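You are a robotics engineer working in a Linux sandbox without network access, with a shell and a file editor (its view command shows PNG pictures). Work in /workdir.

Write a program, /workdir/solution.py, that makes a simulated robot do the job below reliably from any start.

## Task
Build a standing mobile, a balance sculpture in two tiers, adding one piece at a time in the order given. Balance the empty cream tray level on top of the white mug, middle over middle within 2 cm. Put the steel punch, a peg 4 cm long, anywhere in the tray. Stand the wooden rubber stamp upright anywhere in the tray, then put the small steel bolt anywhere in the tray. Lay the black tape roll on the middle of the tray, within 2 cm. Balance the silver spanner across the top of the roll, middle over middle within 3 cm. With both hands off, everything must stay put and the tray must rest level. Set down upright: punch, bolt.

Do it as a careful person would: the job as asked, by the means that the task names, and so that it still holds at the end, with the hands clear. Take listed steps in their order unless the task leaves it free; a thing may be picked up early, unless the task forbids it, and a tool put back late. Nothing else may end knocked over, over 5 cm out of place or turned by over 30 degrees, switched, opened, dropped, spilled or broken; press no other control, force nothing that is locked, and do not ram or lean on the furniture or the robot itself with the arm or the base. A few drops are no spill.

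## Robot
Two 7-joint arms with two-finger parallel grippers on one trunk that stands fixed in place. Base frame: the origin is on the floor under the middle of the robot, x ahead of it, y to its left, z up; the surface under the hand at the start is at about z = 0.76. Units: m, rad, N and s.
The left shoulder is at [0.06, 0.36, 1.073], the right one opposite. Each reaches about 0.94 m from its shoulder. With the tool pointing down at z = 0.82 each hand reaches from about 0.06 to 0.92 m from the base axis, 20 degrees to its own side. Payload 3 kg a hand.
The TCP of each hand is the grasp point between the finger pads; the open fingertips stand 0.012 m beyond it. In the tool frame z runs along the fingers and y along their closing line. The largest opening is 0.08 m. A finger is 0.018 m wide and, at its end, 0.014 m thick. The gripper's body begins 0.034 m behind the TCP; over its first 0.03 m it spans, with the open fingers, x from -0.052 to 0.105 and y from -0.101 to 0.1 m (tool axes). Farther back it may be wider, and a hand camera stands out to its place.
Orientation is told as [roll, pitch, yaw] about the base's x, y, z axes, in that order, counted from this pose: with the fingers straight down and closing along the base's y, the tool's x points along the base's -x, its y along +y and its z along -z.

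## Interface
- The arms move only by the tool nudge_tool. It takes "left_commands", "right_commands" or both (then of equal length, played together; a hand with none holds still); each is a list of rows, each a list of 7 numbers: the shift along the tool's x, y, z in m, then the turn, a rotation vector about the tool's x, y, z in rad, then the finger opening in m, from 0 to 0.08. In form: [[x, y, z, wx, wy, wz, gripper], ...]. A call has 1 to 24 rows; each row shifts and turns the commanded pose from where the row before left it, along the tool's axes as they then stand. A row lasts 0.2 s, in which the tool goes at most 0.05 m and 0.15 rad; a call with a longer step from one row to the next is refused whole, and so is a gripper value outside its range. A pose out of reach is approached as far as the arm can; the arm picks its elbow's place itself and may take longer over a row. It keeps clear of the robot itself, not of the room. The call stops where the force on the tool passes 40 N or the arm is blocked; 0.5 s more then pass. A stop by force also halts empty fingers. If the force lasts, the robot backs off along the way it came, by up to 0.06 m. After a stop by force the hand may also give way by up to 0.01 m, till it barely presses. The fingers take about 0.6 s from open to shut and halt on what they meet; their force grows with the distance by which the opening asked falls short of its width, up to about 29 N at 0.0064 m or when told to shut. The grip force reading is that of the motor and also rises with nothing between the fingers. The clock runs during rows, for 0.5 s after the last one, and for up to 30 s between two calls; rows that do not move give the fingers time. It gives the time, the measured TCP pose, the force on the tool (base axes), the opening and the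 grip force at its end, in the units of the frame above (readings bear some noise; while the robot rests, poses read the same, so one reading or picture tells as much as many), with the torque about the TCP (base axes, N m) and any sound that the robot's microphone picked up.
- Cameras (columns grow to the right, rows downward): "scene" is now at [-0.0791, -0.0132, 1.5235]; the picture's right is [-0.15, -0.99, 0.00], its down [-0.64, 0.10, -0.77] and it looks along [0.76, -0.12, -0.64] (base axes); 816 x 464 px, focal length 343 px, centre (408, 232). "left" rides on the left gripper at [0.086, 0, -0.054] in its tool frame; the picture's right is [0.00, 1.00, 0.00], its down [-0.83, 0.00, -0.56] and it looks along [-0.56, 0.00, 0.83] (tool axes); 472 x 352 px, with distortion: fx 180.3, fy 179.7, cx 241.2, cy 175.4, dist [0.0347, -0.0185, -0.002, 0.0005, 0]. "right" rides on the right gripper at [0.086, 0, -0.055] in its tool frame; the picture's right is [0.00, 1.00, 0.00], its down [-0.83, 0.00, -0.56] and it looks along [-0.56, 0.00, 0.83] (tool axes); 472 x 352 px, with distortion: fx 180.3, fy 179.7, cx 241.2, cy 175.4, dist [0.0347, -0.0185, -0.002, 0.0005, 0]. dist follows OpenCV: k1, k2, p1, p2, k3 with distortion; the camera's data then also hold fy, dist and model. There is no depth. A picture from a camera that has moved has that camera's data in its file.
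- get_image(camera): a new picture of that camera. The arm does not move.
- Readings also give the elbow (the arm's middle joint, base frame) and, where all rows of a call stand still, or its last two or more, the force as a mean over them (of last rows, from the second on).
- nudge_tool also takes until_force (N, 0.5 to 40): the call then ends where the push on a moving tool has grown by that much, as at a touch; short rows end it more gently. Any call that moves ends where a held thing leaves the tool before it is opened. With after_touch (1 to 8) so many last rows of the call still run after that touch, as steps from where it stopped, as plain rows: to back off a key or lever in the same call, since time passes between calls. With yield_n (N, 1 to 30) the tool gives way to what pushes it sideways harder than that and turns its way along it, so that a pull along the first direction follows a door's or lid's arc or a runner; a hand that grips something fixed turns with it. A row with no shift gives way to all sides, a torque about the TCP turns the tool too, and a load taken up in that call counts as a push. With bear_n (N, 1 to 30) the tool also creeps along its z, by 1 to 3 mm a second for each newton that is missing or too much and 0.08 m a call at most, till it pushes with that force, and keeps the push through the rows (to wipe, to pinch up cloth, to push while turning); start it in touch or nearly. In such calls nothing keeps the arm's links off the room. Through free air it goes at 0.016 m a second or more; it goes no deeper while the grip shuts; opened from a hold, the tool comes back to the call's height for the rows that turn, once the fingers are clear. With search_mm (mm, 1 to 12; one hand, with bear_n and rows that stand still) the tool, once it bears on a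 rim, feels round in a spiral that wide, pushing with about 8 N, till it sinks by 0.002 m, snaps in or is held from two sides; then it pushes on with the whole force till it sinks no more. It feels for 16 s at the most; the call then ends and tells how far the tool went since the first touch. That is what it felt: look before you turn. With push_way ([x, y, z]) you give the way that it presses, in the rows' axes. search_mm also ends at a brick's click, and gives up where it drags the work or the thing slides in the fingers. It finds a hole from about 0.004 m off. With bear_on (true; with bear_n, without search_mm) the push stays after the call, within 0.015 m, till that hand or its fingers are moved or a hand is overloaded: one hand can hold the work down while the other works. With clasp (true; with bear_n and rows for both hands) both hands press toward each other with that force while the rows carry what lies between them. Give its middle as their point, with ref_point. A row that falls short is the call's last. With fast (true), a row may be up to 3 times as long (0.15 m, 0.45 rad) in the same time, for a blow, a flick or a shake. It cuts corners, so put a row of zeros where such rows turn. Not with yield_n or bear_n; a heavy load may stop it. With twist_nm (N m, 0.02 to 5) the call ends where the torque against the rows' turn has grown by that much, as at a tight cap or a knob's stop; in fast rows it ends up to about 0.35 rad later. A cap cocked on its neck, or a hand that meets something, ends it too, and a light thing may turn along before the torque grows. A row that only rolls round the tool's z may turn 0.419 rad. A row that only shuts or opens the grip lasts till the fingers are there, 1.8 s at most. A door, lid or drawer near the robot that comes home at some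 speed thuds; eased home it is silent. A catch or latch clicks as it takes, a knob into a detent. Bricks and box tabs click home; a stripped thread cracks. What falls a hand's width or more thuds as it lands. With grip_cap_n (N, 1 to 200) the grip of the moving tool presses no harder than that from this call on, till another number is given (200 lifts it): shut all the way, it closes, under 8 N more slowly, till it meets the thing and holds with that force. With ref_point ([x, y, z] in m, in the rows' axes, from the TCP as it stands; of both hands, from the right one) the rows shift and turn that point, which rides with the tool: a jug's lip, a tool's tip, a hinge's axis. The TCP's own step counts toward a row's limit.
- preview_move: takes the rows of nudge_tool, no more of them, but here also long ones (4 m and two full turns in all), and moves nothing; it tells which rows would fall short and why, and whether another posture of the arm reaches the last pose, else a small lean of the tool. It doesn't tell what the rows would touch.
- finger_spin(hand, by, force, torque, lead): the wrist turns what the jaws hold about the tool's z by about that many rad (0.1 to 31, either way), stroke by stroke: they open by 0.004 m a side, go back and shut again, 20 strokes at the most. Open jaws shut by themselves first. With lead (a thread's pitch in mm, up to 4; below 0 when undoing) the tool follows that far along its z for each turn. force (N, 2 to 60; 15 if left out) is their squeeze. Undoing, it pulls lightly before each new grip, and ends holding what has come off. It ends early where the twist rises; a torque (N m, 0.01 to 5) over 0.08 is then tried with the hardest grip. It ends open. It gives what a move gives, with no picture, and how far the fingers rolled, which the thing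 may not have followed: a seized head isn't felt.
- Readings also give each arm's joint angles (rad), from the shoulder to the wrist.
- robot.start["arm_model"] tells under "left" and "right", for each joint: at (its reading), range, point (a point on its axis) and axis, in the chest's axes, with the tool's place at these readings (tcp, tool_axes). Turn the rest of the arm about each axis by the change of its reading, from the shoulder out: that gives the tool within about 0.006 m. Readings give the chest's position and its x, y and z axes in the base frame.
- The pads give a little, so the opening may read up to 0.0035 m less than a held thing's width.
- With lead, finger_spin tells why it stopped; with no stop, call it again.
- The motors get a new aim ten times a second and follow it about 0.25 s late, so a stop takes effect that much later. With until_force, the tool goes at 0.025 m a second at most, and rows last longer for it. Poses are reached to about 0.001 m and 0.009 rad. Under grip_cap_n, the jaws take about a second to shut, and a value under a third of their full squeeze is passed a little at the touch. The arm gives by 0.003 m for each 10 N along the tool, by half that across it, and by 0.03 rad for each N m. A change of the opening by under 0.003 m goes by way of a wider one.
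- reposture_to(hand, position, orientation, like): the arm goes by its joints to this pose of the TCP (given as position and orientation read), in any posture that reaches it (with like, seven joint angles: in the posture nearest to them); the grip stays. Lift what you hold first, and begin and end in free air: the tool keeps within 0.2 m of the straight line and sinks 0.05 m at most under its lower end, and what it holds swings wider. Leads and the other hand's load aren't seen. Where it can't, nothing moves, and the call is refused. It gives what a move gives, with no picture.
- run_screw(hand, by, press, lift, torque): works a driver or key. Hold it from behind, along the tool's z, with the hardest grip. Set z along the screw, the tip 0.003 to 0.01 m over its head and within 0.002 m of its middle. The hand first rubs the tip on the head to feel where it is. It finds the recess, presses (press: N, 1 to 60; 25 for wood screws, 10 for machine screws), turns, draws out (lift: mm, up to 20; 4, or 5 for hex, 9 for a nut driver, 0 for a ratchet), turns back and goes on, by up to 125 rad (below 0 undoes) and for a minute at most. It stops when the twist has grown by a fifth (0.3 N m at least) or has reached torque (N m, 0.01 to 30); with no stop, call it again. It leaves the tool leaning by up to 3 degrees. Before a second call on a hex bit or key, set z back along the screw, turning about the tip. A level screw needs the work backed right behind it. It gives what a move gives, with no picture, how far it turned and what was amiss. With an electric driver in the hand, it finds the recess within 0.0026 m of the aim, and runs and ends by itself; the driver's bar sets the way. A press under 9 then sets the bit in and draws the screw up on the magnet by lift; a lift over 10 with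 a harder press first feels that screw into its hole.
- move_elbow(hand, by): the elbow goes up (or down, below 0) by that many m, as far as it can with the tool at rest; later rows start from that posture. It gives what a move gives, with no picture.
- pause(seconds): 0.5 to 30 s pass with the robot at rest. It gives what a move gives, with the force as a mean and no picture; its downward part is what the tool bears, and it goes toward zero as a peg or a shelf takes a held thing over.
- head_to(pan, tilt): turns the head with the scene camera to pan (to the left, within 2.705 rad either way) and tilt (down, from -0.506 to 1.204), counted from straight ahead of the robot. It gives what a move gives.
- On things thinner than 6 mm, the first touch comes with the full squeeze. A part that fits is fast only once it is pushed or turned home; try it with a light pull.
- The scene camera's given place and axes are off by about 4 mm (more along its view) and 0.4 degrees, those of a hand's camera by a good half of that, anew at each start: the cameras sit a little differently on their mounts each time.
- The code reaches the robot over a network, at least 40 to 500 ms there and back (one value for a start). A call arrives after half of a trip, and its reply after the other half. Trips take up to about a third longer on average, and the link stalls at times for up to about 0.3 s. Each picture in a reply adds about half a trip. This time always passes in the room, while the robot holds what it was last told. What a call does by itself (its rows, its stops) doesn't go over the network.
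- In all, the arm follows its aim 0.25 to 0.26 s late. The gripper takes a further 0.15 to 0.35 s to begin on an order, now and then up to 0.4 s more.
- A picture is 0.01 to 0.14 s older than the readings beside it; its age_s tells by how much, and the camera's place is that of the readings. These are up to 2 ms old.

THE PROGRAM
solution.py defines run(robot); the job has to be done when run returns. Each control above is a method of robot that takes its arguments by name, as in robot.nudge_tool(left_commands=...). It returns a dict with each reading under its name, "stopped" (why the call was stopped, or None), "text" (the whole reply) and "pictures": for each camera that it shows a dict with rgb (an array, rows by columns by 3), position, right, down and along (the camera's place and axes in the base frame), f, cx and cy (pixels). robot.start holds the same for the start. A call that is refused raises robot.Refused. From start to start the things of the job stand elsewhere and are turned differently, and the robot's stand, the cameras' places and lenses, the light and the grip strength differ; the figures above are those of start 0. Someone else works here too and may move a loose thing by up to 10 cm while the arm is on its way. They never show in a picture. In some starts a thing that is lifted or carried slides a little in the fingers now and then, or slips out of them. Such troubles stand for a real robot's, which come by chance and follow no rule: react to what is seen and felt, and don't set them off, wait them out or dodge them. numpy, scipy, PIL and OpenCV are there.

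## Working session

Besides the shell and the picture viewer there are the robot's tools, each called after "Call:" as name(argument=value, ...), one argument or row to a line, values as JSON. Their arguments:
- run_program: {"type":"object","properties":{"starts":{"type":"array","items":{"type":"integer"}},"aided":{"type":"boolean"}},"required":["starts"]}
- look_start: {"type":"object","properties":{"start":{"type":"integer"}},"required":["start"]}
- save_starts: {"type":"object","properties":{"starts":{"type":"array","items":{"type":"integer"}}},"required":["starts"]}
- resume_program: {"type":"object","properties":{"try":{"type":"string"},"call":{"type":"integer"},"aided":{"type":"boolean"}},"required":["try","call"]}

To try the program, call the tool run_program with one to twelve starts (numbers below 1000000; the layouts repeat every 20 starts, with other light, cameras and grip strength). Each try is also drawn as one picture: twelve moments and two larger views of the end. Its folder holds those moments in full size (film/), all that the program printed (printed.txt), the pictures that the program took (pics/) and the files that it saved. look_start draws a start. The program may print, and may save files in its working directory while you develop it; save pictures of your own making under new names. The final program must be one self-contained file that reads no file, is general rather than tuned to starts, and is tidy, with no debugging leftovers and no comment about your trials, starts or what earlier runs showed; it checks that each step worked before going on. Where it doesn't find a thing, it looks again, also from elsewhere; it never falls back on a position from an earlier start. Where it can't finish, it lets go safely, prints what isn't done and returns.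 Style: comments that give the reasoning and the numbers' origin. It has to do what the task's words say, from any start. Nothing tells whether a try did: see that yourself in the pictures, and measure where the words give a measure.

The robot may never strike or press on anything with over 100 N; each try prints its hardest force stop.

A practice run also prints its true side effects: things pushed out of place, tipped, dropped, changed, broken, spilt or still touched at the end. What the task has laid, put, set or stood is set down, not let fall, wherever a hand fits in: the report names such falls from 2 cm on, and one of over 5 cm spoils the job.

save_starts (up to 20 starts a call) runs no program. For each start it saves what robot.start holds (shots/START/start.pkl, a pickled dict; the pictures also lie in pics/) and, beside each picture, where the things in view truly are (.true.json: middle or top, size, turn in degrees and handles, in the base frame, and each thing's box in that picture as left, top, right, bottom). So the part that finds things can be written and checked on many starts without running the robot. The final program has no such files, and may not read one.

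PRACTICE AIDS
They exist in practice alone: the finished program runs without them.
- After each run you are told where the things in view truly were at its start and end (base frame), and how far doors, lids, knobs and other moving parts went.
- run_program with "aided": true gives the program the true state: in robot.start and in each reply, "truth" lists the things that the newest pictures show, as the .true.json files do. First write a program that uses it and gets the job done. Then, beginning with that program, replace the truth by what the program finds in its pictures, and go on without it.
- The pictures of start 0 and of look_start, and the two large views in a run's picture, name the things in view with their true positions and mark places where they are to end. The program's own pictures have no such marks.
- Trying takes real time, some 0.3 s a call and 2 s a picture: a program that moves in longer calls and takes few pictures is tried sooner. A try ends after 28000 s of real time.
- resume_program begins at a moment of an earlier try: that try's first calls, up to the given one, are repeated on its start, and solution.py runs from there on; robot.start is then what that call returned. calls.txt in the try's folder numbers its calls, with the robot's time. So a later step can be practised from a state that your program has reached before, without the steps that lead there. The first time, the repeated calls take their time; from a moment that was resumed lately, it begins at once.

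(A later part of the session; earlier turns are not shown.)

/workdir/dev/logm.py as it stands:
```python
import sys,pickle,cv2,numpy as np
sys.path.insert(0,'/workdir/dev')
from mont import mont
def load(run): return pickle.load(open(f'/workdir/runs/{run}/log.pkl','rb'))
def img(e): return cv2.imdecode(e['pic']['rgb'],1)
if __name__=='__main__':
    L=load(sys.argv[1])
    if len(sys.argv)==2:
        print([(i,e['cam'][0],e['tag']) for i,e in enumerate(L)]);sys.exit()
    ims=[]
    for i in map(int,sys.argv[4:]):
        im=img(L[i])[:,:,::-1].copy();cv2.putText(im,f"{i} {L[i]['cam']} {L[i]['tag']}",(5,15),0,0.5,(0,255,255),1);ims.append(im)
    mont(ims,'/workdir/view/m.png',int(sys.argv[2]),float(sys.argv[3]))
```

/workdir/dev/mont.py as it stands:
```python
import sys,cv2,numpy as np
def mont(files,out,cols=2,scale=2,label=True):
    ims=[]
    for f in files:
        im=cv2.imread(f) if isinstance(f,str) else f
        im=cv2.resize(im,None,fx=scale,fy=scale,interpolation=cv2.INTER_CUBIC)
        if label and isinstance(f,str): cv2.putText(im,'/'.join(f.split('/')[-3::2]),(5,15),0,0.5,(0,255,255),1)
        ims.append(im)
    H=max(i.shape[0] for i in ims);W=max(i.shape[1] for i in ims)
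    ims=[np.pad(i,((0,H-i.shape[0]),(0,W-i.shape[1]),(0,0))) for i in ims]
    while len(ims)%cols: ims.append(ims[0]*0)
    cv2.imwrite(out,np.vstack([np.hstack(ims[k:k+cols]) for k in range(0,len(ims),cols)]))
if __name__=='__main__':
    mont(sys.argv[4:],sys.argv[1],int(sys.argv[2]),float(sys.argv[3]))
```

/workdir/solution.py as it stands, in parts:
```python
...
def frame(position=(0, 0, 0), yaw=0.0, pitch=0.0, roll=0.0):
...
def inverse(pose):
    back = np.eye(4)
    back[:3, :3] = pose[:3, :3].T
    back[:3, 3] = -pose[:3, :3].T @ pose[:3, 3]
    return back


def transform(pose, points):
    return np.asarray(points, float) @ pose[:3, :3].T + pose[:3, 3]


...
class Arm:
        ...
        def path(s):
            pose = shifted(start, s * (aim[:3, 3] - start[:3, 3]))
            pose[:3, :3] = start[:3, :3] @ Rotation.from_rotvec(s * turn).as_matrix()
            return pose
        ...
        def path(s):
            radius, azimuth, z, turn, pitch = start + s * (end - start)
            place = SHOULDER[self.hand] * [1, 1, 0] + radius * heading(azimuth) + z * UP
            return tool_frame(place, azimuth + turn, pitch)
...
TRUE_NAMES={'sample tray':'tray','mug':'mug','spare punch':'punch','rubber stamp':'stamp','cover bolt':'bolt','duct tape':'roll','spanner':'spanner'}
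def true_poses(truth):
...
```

Call:
run_program(
  starts=[22,23,24,25,26,27,29,31,32,33,34,35],
  aided=true,
)

```text
start 22: the program ran to its end; ended at 381 s after 209 calls; force stops 0; side effects: none; picture: runs/006_start22/film.png
truly, at the start (base frame, m): sample tray middle [0.537, -0.407, 0.772], turned 90.0 degrees; mug middle [0.603, -0.02, 0.807], turned -69.0 degrees; spare punch middle [0.556, 0.187, 0.78], turned 13.0 degrees; sample tray top [0.537, -0.407, 0.764], turned 90.0 degrees; rubber stamp middle [0.548, 0.322, 0.795], turned 174.0 degrees; cover bolt middle [0.515, -0.143, 0.773], turned -22.0 degrees; duct tape middle [0.833, 0.205, 0.784], turned 90.0 degrees; spanner middle [0.591, 0.441, 0.764], turned 90.0 degrees; mouse shell middle [0.84, -0.361, 0.774], turned -17.0 degrees
truly, at the end (base frame, m): sample tray middle [0.596, -0.004, 0.867], turned -147.0 degrees; spare punch middle [0.639, -0.069, 0.879], turned 13.0 degrees; rubber stamp middle [0.551, 0.065, 0.894], turned -147.0 degrees; cover bolt middle [0.581, -0.084, 0.872], turned -38.0 degrees; duct tape middle [0.597, -0.005, 0.883], turned -30.0 degrees; spanner middle [0.598, -0.006, 0.909], turned 32.0 degrees; sponge middle [0.58, -0.9, 0.776]; degreaser spray trigger middle [0.585, -1.06, 0.94], turned to -0.0 degrees (shut 0.0, open 20.0)
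truly, parts that move: degreaser spray trigger turns from 0 (shut) to 20 (open) degrees: -0 at the start, -0 to -0 on the way, -0 at the end

start 23: the program ran to its end; ended at 495 s after 265 calls; force stops 0; side effects: spanner tipped; spanner was dropped, not set down; picture: runs/006_start23/film.png
truly, at the start (base frame, m): sample tray middle [0.536, -0.456, 0.772], turned 90.0 degrees; mug middle [0.478, -0.153, 0.807], turned -130.0 degrees; spare punch middle [0.467, 0.028, 0.78], turned 96.0 degrees; sample tray top [0.536, -0.456, 0.764], turned 90.0 degrees; rubber stamp middle [0.621, 0.119, 0.795], turned 159.0 degrees; cover bolt middle [0.451, 0.181, 0.773], turned 160.0 degrees; duct tape middle [0.76, 0.094, 0.784], turned 0.0 degrees; spanner middle [0.531, 0.158, 0.764], turned 90.0 degrees; mouse shell middle [0.79, -0.361, 0.774], turned -17.0 degrees; mouse shell middle [0.859, 0.358, 0.782], turned 62.0 degrees; button insert middle [0.896, -0.303, 0.798], turned 172.0 degrees; button insert middle [0.906, -0.254, 0.78], turned 133.0 degrees; button insert middle [0.901, -0.226, 0.768], turned -2.0 degrees; button insert middle [0.898, -0.288, 0.773], turned -106.0 degrees; button insert middle [0.909, -0.258, 0.775], turned 56.0 degrees; button insert middle [0.912, -0.222, 0.771], turned -179.0 degrees
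truly, at the end (base frame, m): sample tray middle [0.49, -0.141, 0.867], turned 28.0 degrees; spare punch middle [0.528, -0.212, 0.879], turned 81.0 degrees; sample tray top [0.49, -0.141, 0.859], turned 28.0 degrees; rubber stamp middle [0.45, -0.07, 0.894], turned -152.0 degrees; duct tape middle [0.49, -0.142, 0.883], turned 1.0 degrees; spanner middle [0.557, 0.126, 0.772], turned 92.0 degrees; sponge middle [0.53, -0.9, 0.776]; degreaser spray trigger middle [0.536, -1.06, 0.94], turned to -0.0 degrees (shut 0.0, open 20.0); degreaser spray middle [0.53, -1.03, 0.872], turned 100.0 degrees
truly, parts that move: tally counter key slides from 0 (shut) to 7 (open) mm: -0 at the start, -0 to -0 on the way, -0 at the end; tally counter zeroing knob turns from 0 (shut) to 36000 (open) degrees: 0 at the start, 0 to 0 on the way, 0 at the end; press ram slides from 0 (shut) to 31 (open) mm: 0 at the start, 0 to 0 on the way, 0 at the end; degreaser spray trigger turns from 0 (shut) to 20 (open) degrees: -0 at the start, -0 to -0 on the way, -0 at the end
TROUBLE the right hand was stopped: stopped in row 7 (right hand): the held thing left the tool; the commanded pose is now the mea
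TROUBLE the right hand was stopped: stopped in row 7 (right hand): the held thing left the tool; the commanded pose is now the mea
   [229] TRUTH spanner in hand moved by [  2.  -1. -25.] mm, yaw 1, tilt 2->1 t=440.8 L[0.3045, 0.7393, 1.0741] R[0.5304, 0.1572, 
TROUBLE the right hand was stopped: stopped in row 1 (right hand): the held thing left the tool; the commanded pose is now the mea
TROUBLE the right hand was stopped: stopped in row 5 (right hand): the held thing left the tool; the commanded pose is now the mea
TILTED spanner 90
TILTED spanner 90
TILTED sp

start 24: the program ran to its end; ended at 209 s after 134 calls; force stops 0; side effects: punch tipped; punch was dropped, not set down; spare punch was let fall 5 cm into its place; picture: runs/006_start24/film.png
truly, at the start (base frame, m): sample tray middle [0.51, -0.358, 0.772], turned 90.0 degrees; mug middle [0.487, 0.121, 0.807], turned -171.0 degrees; spare punch middle [0.408, 0.255, 0.78], turned 2.0 degrees; sample tray top [0.51, -0.358, 0.764], turned 90.0 degrees; rubber stamp middle [0.411, 0.345, 0.795], turned -30.0 degrees; cover bolt middle [0.422, 0.027, 0.773], turned -166.0 degrees; duct tape middle [0.741, 0.137, 0.784], turned 96.0 degrees; spanner middle [0.595, 0.488, 0.764], turned 90.0 degrees; mouse shell middle [0.859, 0.408, 0.782], turned 62.0 degrees
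truly, at the end (base frame, m): sample tray middle [0.506, 0.124, 0.867], turned 153.0 degrees; spare punch middle [0.612, 0.177, 0.868], turned 155.0 degrees; sample tray top [0.506, 0.124, 0.859], turned 153.0 degrees; rubber stamp middle [0.411, 0.345, 0.795], turned -30.0 degrees; cover bolt middle [0.439, -0.131, 0.773], turned 116.0 degrees; duct tape middle [0.741, 0.137, 0.784], turned 96.0 degrees; spanner middle [0.595, 0.488, 0.764], turned 90.0 degrees; degreaser spray trigger middle [0.536, -1.01, 0.94], turned to -0.0 degrees (shut 0.0, open 20.0); sponge middle [0.53, -0.85, 0.776]; degreaser spray middle [0.53, -0.98, 0.872], turned 100.0 degrees
truly, parts that move: tally counter zeroing knob turns from 0 (shut) to 36000 (open) degrees: 0 at the start, 0 to 0 on the way, 0 at the end; tally counter key slides from 0 (shut) to 7 (open) mm: -0 at the start, -0 to -0 on the way, -0 at the end; degreaser spray trigger turns from 0 (shut) to 20 (open) degrees: -0 at the start, -0 to -0 on the way, -0 at the end
   [52] TRUTH bolt in hand moved by [  0.   0. -59.] mm, yaw 0, tilt 0->0 t=94.8 L[0.3038, 0.7394, 1.0739] R[0.4391, -0.1306, 0.84
TROUBLE the right hand was stopped: stopped in row 1 (right hand): the held thing left the tool; the commanded pose is now the mea
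TROUBLE the left hand was stopped: stopped in row 1 (left hand): the held thing left the tool; the commanded pose is now the measu
   [119] TRUTH punch in hand moved by [ -1.   1. -25.] mm, yaw 0, tilt 0->2 t=188.1 L[0.4703, 0.471, 0.8123] R[0.3046, -0.7392, 1.
   [124] TRUTH punch in hand moved by [-21.  69. -54.] mm, yaw -148, tilt 1->102 t=195.8 L[0.542, 0.1943, 0.9539] R[0.3051, -0.739
TROUBLE the left hand was stopped: stopped in

start 25: the program ran to its end; ended at 323 s after 161 calls; force stops 0; side effects: none; picture: runs/006_start25/film.png
truly, at the start (base frame, m): sample tray middle [0.601, -0.386, 0.772], turned 90.0 degrees; mug middle [0.597, 0.027, 0.807], turned 35.0 degrees; spare punch middle [0.462, 0.237, 0.78], turned -173.0 degrees; sample tray top [0.601, -0.386, 0.764], turned 90.0 degrees; rubber stamp middle [0.595, 0.257, 0.795], turned 165.0 degrees; cover bolt middle [0.482, 0.288, 0.773], turned -93.0 degrees; duct tape middle [0.713, 0.167, 0.784], turned -1.0 degrees; spanner middle [0.547, 0.382, 0.764], turned 90.0 degrees; mouse shell middle [0.84, -0.361, 0.774], turned -17.0 degrees
truly, at the end (base frame, m): sample tray middle [0.582, 0.017, 0.867], turned 147.0 degrees; spare punch middle [0.625, 0.085, 0.879], turned -158.0 degrees; rubber stamp middle [0.538, -0.052, 0.894], turned 147.0 degrees; cover bolt middle [0.661, 0.038, 0.872], turned -93.0 degrees; duct tape middle [0.582, 0.017, 0.883], turned 59.0 degrees; spanner middle [0.581, 0.017, 0.909], turned 147.0 degrees; sponge middle [0.58, -0.9, 0.776]; degreaser spray trigger middle [0.586, -1.06, 0.94], turned to -0.0 degrees (shut 0.0, open 20.0)
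truly, parts that move: degreaser spray trigger turns from 0 (shut) to 20 (open) degrees: -0 at the start, -0 to -0 on the way, -0 at the end
   [134] TRUTH spanner  moved by [-46. -50.   0.] mm, yaw 0, tilt 1->1 t=272.5 L[0.5467, 0.3822, 0.7948] R[0.3043, -0.7405, 1.0744

start 26: the program ran to its end; ended at 365 s after 224 calls; force stops 0; side effects: none; picture: runs/006_start26/film.png
truly, at the start (base frame, m): sample tray middle [0.644, -0.313, 0.772], turned 90.0 degrees; mug middle [0.564, -0.078, 0.807], turned -155.0 degrees; spare punch middle [0.46, 0.247, 0.78], turned 27.0 degrees; sample tray top [0.644, -0.313, 0.764], turned 90.0 degrees; rubber stamp middle [0.519, 0.065, 0.795], turned 82.0 degrees; cover bolt middle [0.457, -0.048, 0.773], turned -59.0 degrees; duct tape middle [0.725, 0.171, 0.784], turned 93.0 degrees; spanner middle [0.56, 0.352, 0.764], turned 90.0 degrees; mouse shell middle [0.84, -0.311, 0.774], turned -17.0 degrees; button insert middle [0.946, -0.253, 0.798], turned 172.0 degrees; button insert middle [0.949, -0.259, 0.792], turned 161.0 degrees; button insert middle [0.956, -0.204, 0.78], turned 133.0 degrees; button insert middle [0.948, -0.238, 0.773], turned -106.0 degrees; button insert middle [0.951, -0.176, 0.768], turned -2.0 degrees; button insert middle [0.958, -0.274, 0.787], turned -24.0 degrees; button insert middle [0.959, -0.208, 0.775], turned 56.0 degrees
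truly, at the end (base frame, m): sample tray middle [0.582, -0.07, 0.867], turned -151.0 degrees; mug middle [0.564, -0.078, 0.807], turned -155.0 degrees; spare punch middle [0.543, -0.001, 0.879], turned 27.0 degrees; rubber stamp middle [0.622, -0.142, 0.894], turned -151.0 degrees; cover bolt middle [0.503, -0.046, 0.872], turned -105.0 degrees; duct tape middle [0.581, -0.07, 0.883], turned 79.0 degrees; spanner middle [0.58, -0.07, 0.909], turned 29.0 degrees; degreaser spray trigger middle [0.586, -1.01, 0.94], turned to -0.0 degrees (shut 0.0, open 20.0); sponge middle [0.58, -0.85, 0.776]; degreaser spray middle [0.58, -0.98, 0.872], turned 100.0 degrees
truly, parts that move: tally counter zeroing knob turns from 0 (shut) to 36000 (open) degrees: 0 at the start, 0 to 0 on the way, 0 at the end; degreaser spray trigger turns from 0 (shut) to 20 (open) degrees: -0 at the start, -0 to -0 on the way, -0 at the end
   [169] TRUTH roll  moved by [-67.  75.   0.] mm, yaw 1, tilt 0->0 t=281.2 L[0.7365, 0.2165, 0.8317] R[0.3039, -0.7389, 1.0752]

start 27: the program ran to its end; ended at 464 s after 245 calls; force stops 0; side effects: none; picture: runs/006_start27/film.png
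truly, at the start (base frame, m): sample tray middle [0.529, -0.411, 0.772], turned 90.0 degrees; mug middle [0.66, -0.178, 0.807], turned 121.0 degrees; spare punch middle [0.607, 0.171, 0.78], turned 98.0 degrees; sample tray top [0.529, -0.411, 0.764], turned 90.0 degrees; rubber stamp middle [0.672, 0.256, 0.795], turned -38.0 degrees; cover bolt middle [0.576, -0.023, 0.773], turned 147.0 degrees; duct tape middle [0.887, 0.23, 0.786], turned 89.0 degrees; spanner middle [0.511, 0.421, 0.764], turned 90.0 degrees; mouse shell middle [0.84, -0.311, 0.774], turned -17.0 degrees
truly, at the end (base frame, m): sample tray middle [0.669, -0.194, 0.867], turned -165.0 degrees; mug middle [0.66, -0.178, 0.807], turned 121.0 degrees; spare punch middle [0.648, -0.117, 0.879], turned 128.0 degrees; rubber stamp middle [0.689, -0.273, 0.894], turned 15.0 degrees; duct tape middle [0.67, -0.194, 0.883], turned -78.0 degrees; spanner middle [0.67, -0.193, 0.909], turned 15.0 degrees; degreaser spray trigger middle [0.586, -1.01, 0.94], turned to -0.0 degrees (shut 0.0, open 20.0); sponge middle [0.58, -0.85, 0.776]; degreaser spray middle [0.58, -0.98, 0.872], turned 100.0 degrees
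truly, parts that move: press ram slides from 0 (shut) to 31 (open) mm: 0 at the start, 0 to 0 on the way, 0 at the end; tally counter zeroing knob turns from 0 (shut) to 36000 (open) degrees: 0 at the start, 0 to 0 on the way, 0 at the end; degreaser spray trigger turns from 0 (shut) to 20 (open) degrees: -0 at the start, -0 to -0 on the way, -0 at the end
TROUBLE the right hand was stopped: stopped in row 7 (right hand): the held thing left the tool; the commanded pose is now the mea
   [115] TRUTH stamp in hand moved by [ 1.  2. -0.] mm, yaw 0, tilt 0->3 t=206.0 L[0.3039, 0.737, 1.0736] R[0.6917, -0.2734, 0.979

start 29: the program ran to its end; ended at 323 s after 202 calls; force stops 0; side effects: none; picture: runs/006_start29/film.png
truly, at the start (base frame, m): sample tray middle [0.586, -0.465, 0.772], turned 90.0 degrees; mug middle [0.534, -0.045, 0.807], turned 152.0 degrees; spare punch middle [0.66, 0.141, 0.78], turned -104.0 degrees; sample tray top [0.586, -0.465, 0.764], turned 90.0 degrees; rubber stamp middle [0.558, 0.169, 0.795], turned 78.0 degrees; cover bolt middle [0.592, 0.083, 0.773], turned 152.0 degrees; duct tape middle [0.859, 0.14, 0.784], turned -95.0 degrees; spanner middle [0.479, 0.314, 0.764], turned 90.0 degrees; mouse shell middle [0.909, 0.358, 0.782], turned 62.0 degrees
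truly, at the end (base frame, m): sample tray middle [0.551, -0.055, 0.867], turned -149.0 degrees; spare punch middle [0.594, -0.123, 0.879], turned 0.0 degrees; rubber stamp middle [0.51, 0.015, 0.894], turned 31.0 degrees; cover bolt middle [0.536, -0.136, 0.872], turned -132.0 degrees; duct tape middle [0.551, -0.054, 0.883], turned 115.0 degrees; spanner middle [0.551, -0.055, 0.909], turned 30.0 degrees; sponge middle [0.58, -0.9, 0.776]; degreaser spray trigger middle [0.585, -1.06, 0.94], turned to -0.0 degrees (shut 0.0, open 20.0)
truly, parts that move: press ram slides from 0 (shut) to 31 (open) mm: 0 at the start, 0 to 0 on the way, 0 at the end; press lever turns from 0 (shut) to 110 (open) degrees: -0 at the start, -0 to -0 on the way, -0 at the end; degreaser spray trigger turns from 0 (shut) to 20 (open) degrees: -0 at the start, -0 to -0 on the way, -0 at the end

start 31: the program ran to its end; ended at 322 s after 203 calls; force stops 0; side effects: none; picture: runs/006_start31/film.png
truly, at the start (base frame, m): sample tray middle [0.559, -0.3, 0.772], turned 90.0 degrees; mug middle [0.576, -0.109, 0.807], turned 77.0 degrees; spare punch middle [0.52, 0.372, 0.78], turned 20.0 degrees; sample tray top [0.559, -0.3, 0.764], turned 90.0 degrees; rubber stamp middle [0.465, 0.336, 0.795], turned -6.0 degrees; cover bolt middle [0.447, 0.073, 0.773], turned -69.0 degrees; duct tape middle [0.795, -0.012, 0.784], turned -4.0 degrees; spanner middle [0.665, 0.165, 0.764], turned 90.0 degrees; mouse shell middle [0.84, -0.361, 0.774], turned -17.0 degrees; button insert middle [0.946, -0.303, 0.798], turned 172.0 degrees; button insert middle [0.956, -0.254, 0.78], turned 133.0 degrees; button insert middle [0.951, -0.226, 0.768],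 turned -2.0 degrees; button insert middle [0.948, -0.288, 0.773], turned -106.0 degrees
truly, at the end (base frame, m): sample tray middle [0.573, -0.128, 0.867], turned -155.0 degrees; mug middle [0.576, -0.109, 0.807], turned 77.0 degrees; spare punch middle [0.54, -0.055, 0.879], turned -39.0 degrees; rubber stamp middle [0.608, -0.203, 0.894], turned 25.0 degrees; cover bolt middle [0.496, -0.097, 0.872], turned -100.0 degrees; duct tape middle [0.573, -0.128, 0.883], turned 25.0 degrees; spanner middle [0.574, -0.128, 0.909], turned 25.0 degrees; sponge middle [0.58, -0.9, 0.776]; degreaser spray trigger middle [0.586, -1.06, 0.94], turned to -0.0 degrees (shut 0.0, open 20.0)
truly, parts that move: degreaser spray trigger turns from 0 (shut) to 20 (open) degrees: -0 at the start, -0 to -0 on the way, -0 at the end

start 32: the program ran to its end; ended at 421 s after 252 calls; force stops 0; side effects: none; picture: runs/006_start32/film.png
truly, at the start (base frame, m): sample tray middle [0.667, -0.354, 0.772], turned 90.0 degrees; mug middle [0.553, -0.098, 0.807], turned 22.0 degrees; spare punch middle [0.661, 0.241, 0.78], turned -179.0 degrees; sample tray top [0.667, -0.354, 0.764], turned 90.0 degrees; rubber stamp middle [0.625, 0.023, 0.795], turned 150.0 degrees; cover bolt middle [0.503, 0.04, 0.773], turned 165.0 degrees; duct tape middle [0.868, 0.161, 0.784], turned -90.0 degrees; spanner middle [0.632, 0.403, 0.764], turned 90.0 degrees
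truly, at the end (base frame, m): sample tray middle [0.534, -0.104, 0.867], turned 29.0 degrees; spare punch middle [0.573, -0.174, 0.879], turned -180.0 degrees; rubber stamp middle [0.495, -0.032, 0.894], turned -151.0 degrees; cover bolt middle [0.614, -0.13, 0.872], turned -145.0 degrees; duct tape middle [0.534, -0.104, 0.883], turned -30.0 degrees; spanner middle [0.534, -0.104, 0.909], turned -151.0 degrees
truly, parts that move: press ram slides from 0 (shut) to 31 (open) mm: 0 at the start, 0 to 0 on the way, 0 at the end
   [68] TRUTH tray  moved by [-72.  -3.   0.] mm, yaw 0, tilt 0->0 t=120.1 L[0.3032, 0.7399, 1.0741] R[0.6666, -0.2593, 0.8106]
   [69] TRUTH tray  moved by [-8.  0.  0.] mm, yaw 0, tilt 0->0 t=121.6 L[0.3033, 0.7399, 1.0741] R[0.6676, -0.2629, 0.8106]
   [136] TRUTH stamp in hand moved by [  0.   0. -11.] mm, yaw -1, tilt 0->0 t=224.7 L[0.6797, 0.1098, 0.84] R[0.3035, -0.7383, 1.
TROUBLE the right hand was stopped: stopped in row 9 (right hand): the held thing left the tool; the commanded pose is now the mea

start 33: the program ran to its end; ended at 346 s after 170 calls; force stops 0; side effects: spanner tipped; spanner was dropped, not set down; picture: runs/006_start33/film.png
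truly, at the start (base frame, m): sample tray middle [0.556, -0.467, 0.772], turned 90.0 degrees; mug middle [0.532, -0.068, 0.807], turned 128.0 degrees; spare punch middle [0.606, 0.276, 0.78], turned 14.0 degrees; sample tray top [0.556, -0.467, 0.764], turned 90.0 degrees; rubber stamp middle [0.537, 0.22, 0.795], turned -102.0 degrees; cover bolt middle [0.595, 0.193, 0.773], turned -16.0 degrees; duct tape middle [0.841, 0.079, 0.784], turned -1.0 degrees; spanner middle [0.685, 0.395, 0.764], turned 90.0 degrees
truly, at the end (base frame, m): sample tray middle [0.544, -0.084, 0.867], turned -151.0 degrees; mug middle [0.532, -0.068, 0.807], turned 128.0 degrees; spare punch middle [0.582, -0.155, 0.879], turned 90.0 degrees; sample tray top [0.544, -0.084, 0.859], turned -151.0 degrees; rubber stamp middle [0.504, -0.013, 0.894], turned -151.0 degrees; cover bolt middle [0.622, -0.11, 0.872], turned -16.0 degrees; duct tape middle [0.545, -0.084, 0.883], turned 58.0 degrees; spanner middle [0.693, 0.393, 0.772], turned 89.0 degrees; sponge middle [0.58, -0.9, 0.776]; degreaser spray trigger middle [0.586, -1.06, 0.94], turned to -0.0 degrees (shut 0.0, open 20.0)
truly, parts that move: press ram slides from 0 (shut) to 31 (open) mm: 0 at the start, 0 to 0 on the way, 0 at the end; press lever turns from 0 (shut) to 110 (open) degrees: -0 at the start, -0 to -0 on the way, -0 at the end; degreaser spray trigger turns from 0 (shut) to 20 (open) degrees: -0 at the start, -0 to -0 on the way, -0 at the end
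TROUBLE the left hand was stopped: stopped in row 9 (left hand): the held thing left the tool; the commanded pose is now the measu
TROUBLE the left hand was stopped: stopped in row 9 (left hand): the held thing left the tool; the commanded pose is now the measu
TILTED spanner 90
TILTED spanner 90
TILTED spanner 90
TILTED spanner 90
TILTED spanner 90

start 34: the program ran to its end; ended at 412 s after 225 calls; force stops 0; side effects: none; picture: runs/006_start34/film.png
truly, at the start (base frame, m): sample tray middle [0.543, -0.473, 0.772], turned 90.0 degrees; mug middle [0.591, -0.223, 0.807], turned 173.0 degrees; spare punch middle [0.494, -0.075, 0.78], turned -120.0 degrees; sample tray top [0.543, -0.473, 0.764], turned 90.0 degrees; rubber stamp middle [0.554, -0.047, 0.795], turned -78.0 degrees; cover bolt middle [0.619, 0.146, 0.773], turned 12.0 degrees; duct tape middle [0.717, 0.056, 0.784], turned 180.0 degrees; spanner middle [0.554, 0.382, 0.764], turned 90.0 degrees; mouse shell middle [0.84, -0.411, 0.774], turned -17.0 degrees
truly, at the end (base frame, m): sample tray middle [0.61, -0.225, 0.867], turned -166.0 degrees; mug middle [0.591, -0.223, 0.807], turned 173.0 degrees; spare punch middle [0.591, -0.148, 0.879], turned 29.0 degrees; rubber stamp middle [0.629, -0.304, 0.894], turned 14.0 degrees; duct tape middle [0.611, -0.224, 0.883], turned 180.0 degrees; spanner middle [0.61, -0.224, 0.909], turned 14.0 degrees

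start 35: the program ran to its end; ended at 439 s after 263 calls; force stops 0; side effects: none; picture: runs/006_start35/film.png
truly, at the start (base frame, m): sample tray middle [0.63, -0.456, 0.772], turned 90.0 degrees; mug middle [0.672, -0.123, 0.807], turned 103.0 degrees; spare punch middle [0.479, -0.003, 0.78], turned -10.0 degrees; sample tray top [0.63, -0.456, 0.764], turned 90.0 degrees; rubber stamp middle [0.653, 0.262, 0.795], turned -145.0 degrees; cover bolt middle [0.636, 0.104, 0.773], turned -33.0 degrees; duct tape middle [0.828, 0.08, 0.784], turned -93.0 degrees; spanner middle [0.517, 0.345, 0.764], turned 90.0 degrees
truly, at the end (base frame, m): sample tray middle [0.677, -0.141, 0.867], turned -160.0 degrees; mug middle [0.672, -0.123, 0.807], turned 103.0 degrees; spare punch middle [0.649, -0.066, 0.879], turned -10.0 degrees; rubber stamp middle [0.71, -0.215, 0.894], turned -163.0 degrees; duct tape middle [0.678, -0.142, 0.883], turned -80.0 degrees; spanner middle [0.677, -0.142, 0.909], turned 20.0 degrees; sponge middle [0.58, -0.9, 0.776]; degreaser spray trigger middle [0.586, -1.06, 0.94], turned to -0.0 degrees (shut 0.0, open 20.0)
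truly, parts that move: press ram slides from 0 (shut) to 31 (open) mm: 0 at the start, 0 to 0 on the way, 0 at the end; press lever turns from 0 (shut) to 110 (open) degrees: -0 at the start, -0 to -0 on the way, -0 at the end; degreaser spray trigger turns from 0 (shut) to 20 (open) degrees: -0 at the start, -0 to -0 on the way, -0 at the end
   [24] TRUTH tray in hand moved by [  1.   2. -24.] mm, yaw 0, tilt 0->0 t=45.6 L[0.3052, 0.7396, 1.0732] R[0.63, -0.3635, 0.8036
TROUBLE the right hand was stopped: stopped in row 1 (right hand): the held thing left the tool; the commanded pose is now the mea
   [123] TRUTH stamp in hand moved by [-0. -1. -0.] mm, yaw 0, tilt 1->5 t=207.7 L[0.3035, 0.7373, 1.0754] R[0.7035, -0.2188, 0.97
   [133] TRUTH stamp  moved by [ 2.  0. -1.] mm, yaw 0, tilt 3->0 t=222.6 L[0.3035, 0.7373, 1.0754] R[0.7026, -0.2188, 0.9578]
   [164] TRUTH roll  moved by [39. 34.  0.] mm, yaw -1, tilt 0->0 t=278.7 L[0.7794, 0.0806, 0.8307] R[0.3035, -0.7384, 1.0688]
   [206] TRUTH spanner in hand moved by [-42. -45. -5
```

```bash
cd /workdir; for s in 23 24 27 32 33 35; do echo "=== $s"; grep -vE "^gap|^touch|as much as was asked|^placed|^END|TILTED" runs/006_start$s/log.txt | sed -e 's/; the commanded pose.*//' -e 's/score [0-9.]* //' | grep -v "^TROUBLE" | cut -c1-190; done
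```

```text
=== 23
clearing punch
punch left pick [0.467 0.028 0.788] yaw -0 pitch 0 place [0.44  0.08  0.788] yaw -0
tray right pick [ 0.536 -0.363  0.779] yaw -0 pitch 0 place [ 0.573 -0.096  0.874] yaw -63
punch left pick [0.44  0.081 0.788] yaw -45 pitch 0 place [ 0.528 -0.212  0.887] yaw -60
stamp right pick [0.621 0.119 0.815] yaw 69 pitch 0 place [ 0.452 -0.069  0.914] yaw 118
   [110] ['heard: thud', 'stopped in row 7 (right hand): the held thing left the tool
0.0 (array([[-0.87461971, -0.48480962,  0.        ,  0.614     ],
       [ 0.48480962, -0.87461971,  0.        ,  0.111     ],
       [-0.        ,  0.        ,  1.        ,  0.76      ],
       [ 0.        ,  0.        ,  0.        ,  1.        ]]), 0)
stamp right pick [0.614 0.111 0.815] yaw 61 pitch 0 place [ 0.452 -0.069  0.914] yaw 118
   [130] ['stopped in row 7 (right hand): the held thing left the tool
0.0002 (array([[-0.99756405, -0.06975647,  0.        ,  0.614     ],
       [ 0.06975647, -0.99756405,  0.        ,  0.111     ],
       [-0.        ,  0.        ,  1.        ,  0.76      ],
       [ 0.        ,  0.        ,  0.        ,  1.        ]]), 0)
stamp left pick [0.614 0.111 0.815] yaw -94 pitch 0 place [ 0.452 -0.069  0.914] yaw -62
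bolt right pick [0.451 0.181 0.781] yaw 45 pitch 0 place [ 0.568 -0.168  0.88 ] yaw 45
roll left pick [0.736 0.053 0.794] yaw -30 pitch 0 place [ 0.466 -0.182  0.893] yaw -30
spanner right pick [0.531 0.158 0.774] yaw 90 pitch 0 place [ 0.49  -0.142  0.92 ] yaw 28
   [229] TRUTH spanner in hand moved by [  2.  -1. -25.] mm, yaw 1, tilt 2->1 t=440.8 L[0.3045, 0.7393, 1.0741] R[0.5304, 0.1572, 0.7987]
   [231] ['stopped in row 1 (right hand): the held thing left the tool
0.0 (array([[-0.0348995 , -0.99939083,  0.        ,  0.53      ],
       [ 0.99939083, -0.0348995 ,  0.        ,  0.159     ],
       [-0.        ,  0.        ,  1.        ,  0.76      ],
       [ 0.        ,  0.        ,  0.        ,  1.        ]]), 1)
spanner right pick [0.53  0.159 0.774] yaw 92 pitch 0 place [ 0.49  -0.142  0.92 ] yaw 28
   [255] ['heard: thud', 'stopped in row 5 (right hand): the held thing left the tool
0.0 (array([[-0.0348995 , -0.99939083,  0.        ,  0.557     ],
       [ 0.99939083, -0.0348995 ,  0.        ,  0.126     ],
       [-0.        ,  0.        ,  1.        ,  0.768     ],
       [ 0.        ,  0.        ,  0.        ,  1.        ]]), 90)
=== 24
clearing punch
punch left pick [0.408 0.255 0.788] yaw 75 pitch 0 place [0.47  0.47  0.788] yaw 15
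clearing bolt
bolt right pick [0.422 0.027 0.781] yaw 75 pitch 0 place [ 0.44  -0.13   0.781] yaw -0
   [52] TRUTH bolt in hand moved by [  0.   0. -59.] mm, yaw 0, tilt 0->0 t=94.8 L[0.3038, 0.7394, 1.0739] R[0.4391, -0.1306, 0.8411]
   [54] ['stopped in row 1 (right hand): the held thing left the tool
0.0 (array([[-1.0000000e+00, -1.2246468e-16,  0.0000000e+00,  5.1000000e-01],
       [ 1.2246468e-16, -1.0000000e+00,  0.0000000e+00, -3.5800000e-01],
       [-0.0000000e+00,  0.0000000e+00,  1.0000000e+00,  7.6000000e-01],
       [ 0.0000000e+00,  0.0000000e+00,  0.0000000e+00,  1.0000000e+00]]), 0)
tray right pick [ 0.51  -0.265  0.779] yaw -0 pitch 0 place [0.424 0.167 0.874] yaw 62
punch left pick [0.469 0.47  0.788] yaw -120 pitch 0 place [0.543 0.195 0.887] yaw -120
   [102] ['heard: thud']
   [103] ['stopped in row 1 (left hand): the held thing left the tool
0.0 (array([[ 0.54463904,  0.83867057,  0.        ,  0.471     ],
       [-0.83867057,  0.54463904, -0.        ,  0.471     ],
       [-0.        ,  0.        ,  1.        ,  0.76      ],
       [ 0.        ,  0.        ,  0.        ,  1.        ]]), 0)
punch left pick [0.471 0.471 0.788] yaw -120 pitch 0 place [0.543 0.195 0.887] yaw -120
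   [119] TRUTH punch in hand moved by [ -1.   1. -25.] mm, yaw 0, tilt 0->2 t=188.1 L[0.4703, 0.471, 0.8123] R[0.3046, -0.7392, 1.078]
   [124] ['stopped in row 5 (left hand): the held thing left the tool
   [124] TRUTH punch in hand moved by [-21.  69. -54.] mm, yaw -148, tilt 1->102 t=195.8 L[0.542, 0.1943, 0.9539] R[0.3051, -0.7394, 1.0778]
0.0001 (array([[-0.90630779, -0.42261826,  0.        ,  0.612     ],
       [ 0.42261826, -0.90630779,  0.        ,  0.177     ],
       [-0.        ,  0.        ,  1.        ,  0.848     ],
       [ 0.        ,  0.        ,  0.        ,  1.        ]]), 102)
=== 27
tray right pick [ 0.529 -0.318  0.779] yaw -0 pitch 0 place [ 0.58  -0.219  0.874] yaw 105
   [23] ['stopped in row 7 (right hand): the held thing left the tool
0.0 (array([[-1.0000000e+00, -1.2246468e-16,  0.0000000e+00,  5.2900000e-01],
       [ 1.2246468e-16, -1.0000000e+00,  0.0000000e+00, -3.9100000e-01],
       [-0.0000000e+00,  0.0000000e+00,  1.0000000e+00,  7.6000000e-01],
       [ 0.0000000e+00,  0.0000000e+00,  0.0000000e+00,  1.0000000e+00]]), 0)
tray right pick [ 0.529 -0.298  0.779] yaw -0 pitch 0 place [ 0.58  -0.219  0.874] yaw 105
punch right pick [0.607 0.171 0.788] yaw 75 pitch 0 place [ 0.648 -0.117  0.887] yaw 105
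relay stamp
stamp left pick [0.672 0.256 0.815] yaw -38 pitch 0 place [0.59  0.17  0.815] yaw -45
stamp right pick [0.59  0.17  0.815] yaw 45 pitch 0 place [ 0.69  -0.273  0.914] yaw 105
   [115] TRUTH stamp in hand moved by [ 1.  2. -0.] mm, yaw 0, tilt 0->3 t=206.0 L[0.3039, 0.737, 1.0736] R[0.6917, -0.2734, 0.9796]
bolt left pick [ 0.576 -0.023  0.781] yaw -75 pitch 0 place [ 0.599 -0.151  0.88 ] yaw -0
relay roll
roll left pick [0.853 0.196 0.796] yaw -45 pitch -14 place [0.676 0.076 0.794] yaw -45
roll right pick [0.67  0.085 0.794] yaw -60 pitch 0 place [ 0.703 -0.16   0.893] yaw 135
relay spanner
spanner left pick [0.511 0.421 0.774] yaw -90 pitch 0 place [0.5   0.23  0.774] yaw -90
spanner right pick [0.502 0.23  0.774] yaw 91 pitch 0 place [ 0.67  -0.194  0.92 ] yaw 15
=== 32
clearing stamp
stamp left pick [0.625 0.023 0.815] yaw -90 pitch 0 place [0.68  0.11  0.815] yaw -45
clearing bolt
bolt left pick [0.503 0.04  0.781] yaw -90 pitch 0 place [0.53  0.17  0.781] yaw -45
tray right pick [ 0.667 -0.261  0.779] yaw -0 pitch 0 place [ 0.453 -0.149  0.874] yaw 118
   [68] TRUTH tray  moved by [-72.  -3.   0.] mm, yaw 0, tilt 0->0 t=120.1 L[0.3032, 0.7399, 1.0741] R[0.6666, -0.2593, 0.8106]
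   [69] TRUTH tray  moved by [-8.  0.  0.] mm, yaw 0, tilt 0->0 t=121.6 L[0.3033, 0.7399, 1.0741] R[0.6676, -0.2629, 0.8106]
tray right pick [ 0.587 -0.45   0.779] yaw -0 pitch 0 place [ 0.453 -0.149  0.874] yaw -62
punch left pick [0.661 0.241 0.788] yaw -60 pitch 0 place [ 0.573 -0.174  0.887] yaw -60
stamp left pick [0.68  0.11  0.815] yaw -75 pitch 0 place [ 0.494 -0.032  0.914] yaw -61
   [136] TRUTH stamp in hand moved by [  0.   0. -11.] mm, yaw -1, tilt 0->0 t=224.7 L[0.6797, 0.1098, 0.84] R[0.3035, -0.7383, 1.0748]
bolt right pick [0.53  0.171 0.781] yaw 45 pitch 0 place [ 0.612 -0.129  0.88 ] yaw 45
   [167] ['heard: thud', 'stopped in row 9 (right hand): the held thing left the tool
0.0 (array([[-0.81915204,  0.57357644, -0.        ,  0.527     ],
       [-0.57357644, -0.81915204,  0.        ,  0.168     ],
       [-0.        ,  0.        ,  1.        ,  0.76      ],
       [ 0.        ,  0.        ,  0.        ,  1.        ]]), 0)
bolt right pick [0.527 0.168 0.781] yaw 45 pitch 0 place [ 0.612 -0.129  0.88 ] yaw 45
roll left pick [0.82  0.161 0.794] yaw -90 pitch 0 place [ 0.51  -0.145  0.893] yaw -30
spanner left pick [0.632 0.403 0.774] yaw -90 pitch 0 place [ 0.534 -0.104  0.92 ] yaw -151
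re-aim
=== 33
tray right pick [ 0.556 -0.374  0.779] yaw -0 pitch 0 place [ 0.463 -0.129  0.874] yaw 120
punch left pick [0.606 0.276 0.788] yaw -135 pitch 0 place [ 0.583 -0.154  0.887] yaw -60
stamp left pick [0.537 0.22  0.815] yaw -12 pitch 0 place [ 0.504 -0.012  0.914] yaw -61
bolt left pick [0.595 0.193 0.781] yaw -135 pitch 0 place [ 0.622 -0.109  0.88 ] yaw -135
roll left pick [0.793 0.079 0.794] yaw -90 pitch 0 place [ 0.52  -0.125  0.893] yaw -30
spanner left pick [0.685 0.395 0.774] yaw -90 pitch 0 place [ 0.545 -0.084  0.92 ] yaw -151
   [142] ['stopped in row 9 (left hand): the held thing left the tool
0.0 (array([[ 0.10452846, -0.9945219 ,  0.        ,  0.695     ],
       [ 0.9945219 ,  0.10452846,  0.        ,  0.395     ],
       [-0.        ,  0.        ,  1.        ,  0.76      ],
       [ 0.        ,  0.        ,  0.        ,  1.        ]]), 1)
spanner left pick [0.695 0.395 0.774] yaw -96 pitch 0 place [ 0.545 -0.084  0.92 ] yaw -151
   [160] ['heard: thud', 'stopped in row 9 (left hand): the held thing left the tool
0.0 (array([[ 0.01745241, -0.9998477 ,  0.        ,  0.693     ],
       [ 0.9998477 ,  0.01745241,  0.        ,  0.393     ],
       [-0.        ,  0.        ,  1.        ,  0.768     ],
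       [ 0.        ,  0.        ,  0.        ,  1.        ]]), 90)
=== 35
tray right pick [ 0.63  -0.363  0.779] yaw -0 pitch 0 place [ 0.589 -0.173  0.874] yaw 110
   [24] TRUTH tray in hand moved by [  1.   2. -24.] mm, yaw 0, tilt 0->0 t=45.6 L[0.3052, 0.7396, 1.0732] R[0.63, -0.3635, 0.8036]
   [26] ['stopped in row 1 (right hand): the held thing left the tool
0.0001 (array([[-1.0000000e+00, -1.2246468e-16,  0.0000000e+00,  6.3100000e-01],
       [ 1.2246468e-16, -1.0000000e+00,  0.0000000e+00, -4.5500000e-01],
       [-0.0000000e+00,  0.0000000e+00,  1.0000000e+00,  7.6000000e-01],
       [ 0.0000000e+00,  0.0000000e+00,  0.0000000e+00,  1.0000000e+00]]), 0)
tray right pick [ 0.631 -0.362  0.779] yaw -0 pitch 0 place [ 0.589 -0.173  0.874] yaw 110
punch left pick [ 0.479 -0.003  0.788] yaw -75 pitch 0 place [ 0.65  -0.066  0.887] yaw -75
relay stamp
stamp left pick [0.653 0.262 0.815] yaw -40 pitch 0 place [0.5   0.11  0.815] yaw -60
stamp right pick [0.5   0.11  0.815] yaw 105 pitch 0 place [ 0.705 -0.218  0.914] yaw 110
   [123] TRUTH stamp in hand moved by [-0. -1. -0.] mm, yaw 0, tilt 1->5 t=207.7 L[0.3035, 0.7373, 1.0754] R[0.7035, -0.2188, 0.9779]
   [133] TRUTH stamp  moved by [ 2.  0. -1.] mm, yaw 0, tilt 3->0 t=222.6 L[0.3035, 0.7373, 1.0754] R[0.7026, -0.2188, 0.9578]
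bolt right pick [0.636 0.104 0.781] yaw 30 pitch 0 place [ 0.709 -0.065  0.88 ] yaw 30
roll left pick [0.78  0.08  0.794] yaw -90 pitch -14 place [ 0.643 -0.175  0.893] yaw -45
   [164] TRUTH roll  moved by [39. 34.  0.] mm, yaw -1, tilt 0->0 t=278.7 L[0.7794, 0.0806, 0.8307] R[0.3035, -0.7384, 1.0688]
roll left pick [0.826 0.09  0.794] yaw -60 pitch -14 place [ 0.643 -0.175  0.893] yaw -45
relay spanner
spanner left pick [0.517 0.345 0.774] yaw -90 pitch 0 place [0.53  0.23  0.774] yaw -135
   [206] ['stopped in row 10 (left hand): the held thing left the tool
   [206] TRUTH spanner in hand moved by [-42. -45. -58.] mm, yaw 24, tilt 1->1 t=343.8 L[0.53, 0.2349, 0.8323] R[0.3036, -0.7386, 1.0686]
0.0 (array([[ 0.32556815, -0.94551858,  0.        ,  0.526     ],
       [ 0.94551858,  0.32556815,  0.        ,  0.297     ],
       [-0.        ,  0.        ,  1.        ,  0.76      ],
       [ 0.        ,  0.        ,  0.        ,  1.        ]]), 1)
relay spanner
spanner left pick [0.526 0.297 0.774] yaw -109 pitch 0 place [0.53  0.23  0.774] yaw -135
spanner right pick [0.531 0.23  0.774] yaw 45 pitch 0 place [ 0.678 -0.142  0.92 ] yaw 20
```

```bash
cd /workdir; head -c 1500 runs/006_start23/calls.txt; ls runs/006_start23
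```

```text
1 4.3 s nudge_tool
2 6.9 s nudge_tool
3 7.2 s get_image
4 10.7 s nudge_tool
5 11.1 s get_image
6 16.1 s nudge_tool
7 19.5 s nudge_tool
8 19.8 s get_image
9 23.4 s nudge_tool
10 23.6 s get_image
11 28.5 s nudge_tool
12 29.9 s head_to
13 30.2 s get_image
14 37.6 s nudge_tool
15 39.3 s nudge_tool
16 39.6 s get_image
17 42.0 s nudge_tool
18 43.6 s nudge_tool
19 45.2 s nudge_tool
20 45.6 s get_image
21 48.3 s nudge_tool
22 50.0 s nudge_tool
23 51.7 s nudge_tool
24 53.4 s nudge_tool
25 53.8 s get_image
26 56.0 s nudge_tool
27 56.4 s get_image
28 58.9 s nudge_tool
29 60.7 s nudge_tool
30 62.7 s nudge_tool
31 63.0 s get_image
32 65.5 s nudge_tool
33 67.2 s nudge_tool
34 68.8 s nudge_tool
35 69.1 s get_image
36 72.9 s nudge_tool
37 74.6 s nudge_tool
38 76.9 s nudge_tool
39 78.8 s nudge_tool
40 79.1 s get_image
41 84.4 s nudge_tool
42 88.1 s nudge_tool
43 88.4 s get_image
44 91.1 s nudge_tool
45 92.8 s nudge_tool
46 93.1 s get_image
47 95.8 s nudge_tool
48 97.5 s nudge_tool
49 99.1 s nudge_tool
50 100.7 s nudge_tool
51 102.3 s nudge_tool
52 102.7 s get_image
53 105.0 s nudge_tool
54 105.3 s get_image
55 107.8 s nudge_tool
56 111.2 s nudge_tool
57 111.5 s get_image
58 112.1 s get_image
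59 114.6 s nudge_tool
60 116.3 s nudge_tool
61 118.0 s nudge_tool
62 118.4 s get_image
63 122.1 s nudge_tool
64 123.7 s nudge_tool
65 125.7 s nudge_tool
66 128.0 s nudge_tool
67 128.3 s get_image
68 133.9 s nudge_tool
69 138.6 s nudge_tool
70 140.4 s nudge_tool
71 140.8 s get_image
72 143.1 s nudge_tool
7calls.txt
film
film.png
log.pkl
log.txt
pics
printed.txt
solution.py
```

```bash
cd /workdir; python - <<'E'
import sys;sys.path.insert(0,'/workdir');sys.path.insert(0,'/workdir/dev')
import solution as S,numpy as np
from logm import *
for run in ['006_start%d'%i for i in (22,23,24,25,26,27,29,31,32,33,34,35)]+['005_start%d'%i for i in (0,1,7,8,10,16)]:
    L=load(run);out=[];ref=None
    for i,e in enumerate(L):
        w=e['tag'].split()
        if e['cam']=='scene' or w[0] not in('gripped','lifted','over','low'): continue
        T=S.true_poses(e['truth']);h=e['cam'];r=e['read']
        if w[1] not in T: out.append(f'{i}:{e["tag"]} unseen');continue
        ro,pi,ya=r[h+'_orientation'];tool=S.frame(r[h+'_position'],ya,pi,ro)
        t=[t for t in e['truth'] if S.TRUE_NAMES.get(t['name'])==w[1] and 'centre' in t][0]
        p=S.transform(S.inverse(tool),t['centre'])*1000
        if w[0]=='gripped': ref=p;tr=t['tilt'];continue
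        if np.linalg.norm(p-ref)>2.5 or abs(t['tilt']-tr)>2: out.append(f"{i}:{e['tag']} {np.round(p-ref)} tilt {t['tilt']} gap {r[h+'_finger_gap']}")
    print(run,out)
E
```

```text
006_start22 []
006_start23 ['70:lifted spanner [  2.  -1. -25.] tilt 1 gap 0.0']
006_start24 ['19:over bolt [ -0.  -1. -60.] tilt 0 gap 0.0', '43:lifted punch [ -0.   1. -24.] tilt 2 gap 0.0087', '44:over punch [  0.   0. -24.] tilt 1 gap 0.0087']
006_start25 []
006_start26 []
006_start27 ['42:over stamp [1. 2. 0.] tilt 3 gap 0.0237', '43:low stamp [1. 1. 1.] tilt 3 gap 0.0237']
006_start29 []
006_start31 []
006_start32 ['42:lifted stamp [  0.   0. -11.] tilt 0 gap 0.0241', '43:over stamp [  0.  -0. -11.] tilt 0 gap 0.0241', '44:low stamp [  1.   0. -10.] tilt 0 gap 0.0241']
006_start33 []
006_start34 []
006_start35 ['11:lifted tray [  1.   2. -25.] tilt 0 gap 0.0001', '42:over stamp [-1. -2.  1.] tilt 6 gap 0.024', '43:low stamp [ 1. -2.  0.] tilt 8 gap 0.0244']
005_start0 []
005_start1 []
005_start7 []
005_start8 []
005_start10 []
005_start16 ['18:lifted tray [  1.   2. -27.] tilt 0 gap 0.0001', '49:over bolt [-0. -0. -3.] tilt 0 gap 0.0073', '50:low bolt [-0.  0. -3.] tilt 0 gap 0.0073']
```

```bash
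cd /workdir; cat > dev/pick.py <<'E'
import sys
from logm import *
ims=[]
for spec in sys.argv[3:]:
    run,idx=spec.split(':');L=load(run)
    for i in map(int,idx.split(',')):
        im=img(L[i])[:,:,::-1].copy();cv2.putText(im,f"{run[4:]} {i} {L[i]['cam']} {L[i]['tag']}",(5,15),0,0.5,(0,255,255),1);ims.append(im)
mont(ims,'/workdir/view/m.png',int(sys.argv[1]),float(sys.argv[2]))
E
python dev/logm.py 006_start33 | tail -c 500; python dev/pick.py 4 1 006_start24:42,43,44,46 006_start32:41,42,43,44 006_start35:40,41,42,43 006_start33:55,56,57,58
```

```text
after roll'), (44, 'l', 'hover spanner'), (45, 'l', 'near spanner'), (46, 'l', 'gripped spanner'), (47, 'l', 'lifted spanner'), (48, 'l', 'trouble spanner'), (49, 'l', 'trouble spanner'), (50, 'l', 'trouble spanner'), (51, 's', 'trouble spanner'), (52, 'l', 'hover spanner'), (53, 'l', 'near spanner'), (54, 'l', 'gripped spanner'), (55, 'l', 'lifted spanner'), (56, 'l', 'trouble spanner'), (57, 'l', 'trouble spanner'), (58, 'l', 'trouble spanner'), (59, 's', 'trouble spanner'), (60, 's', 'end')]
```

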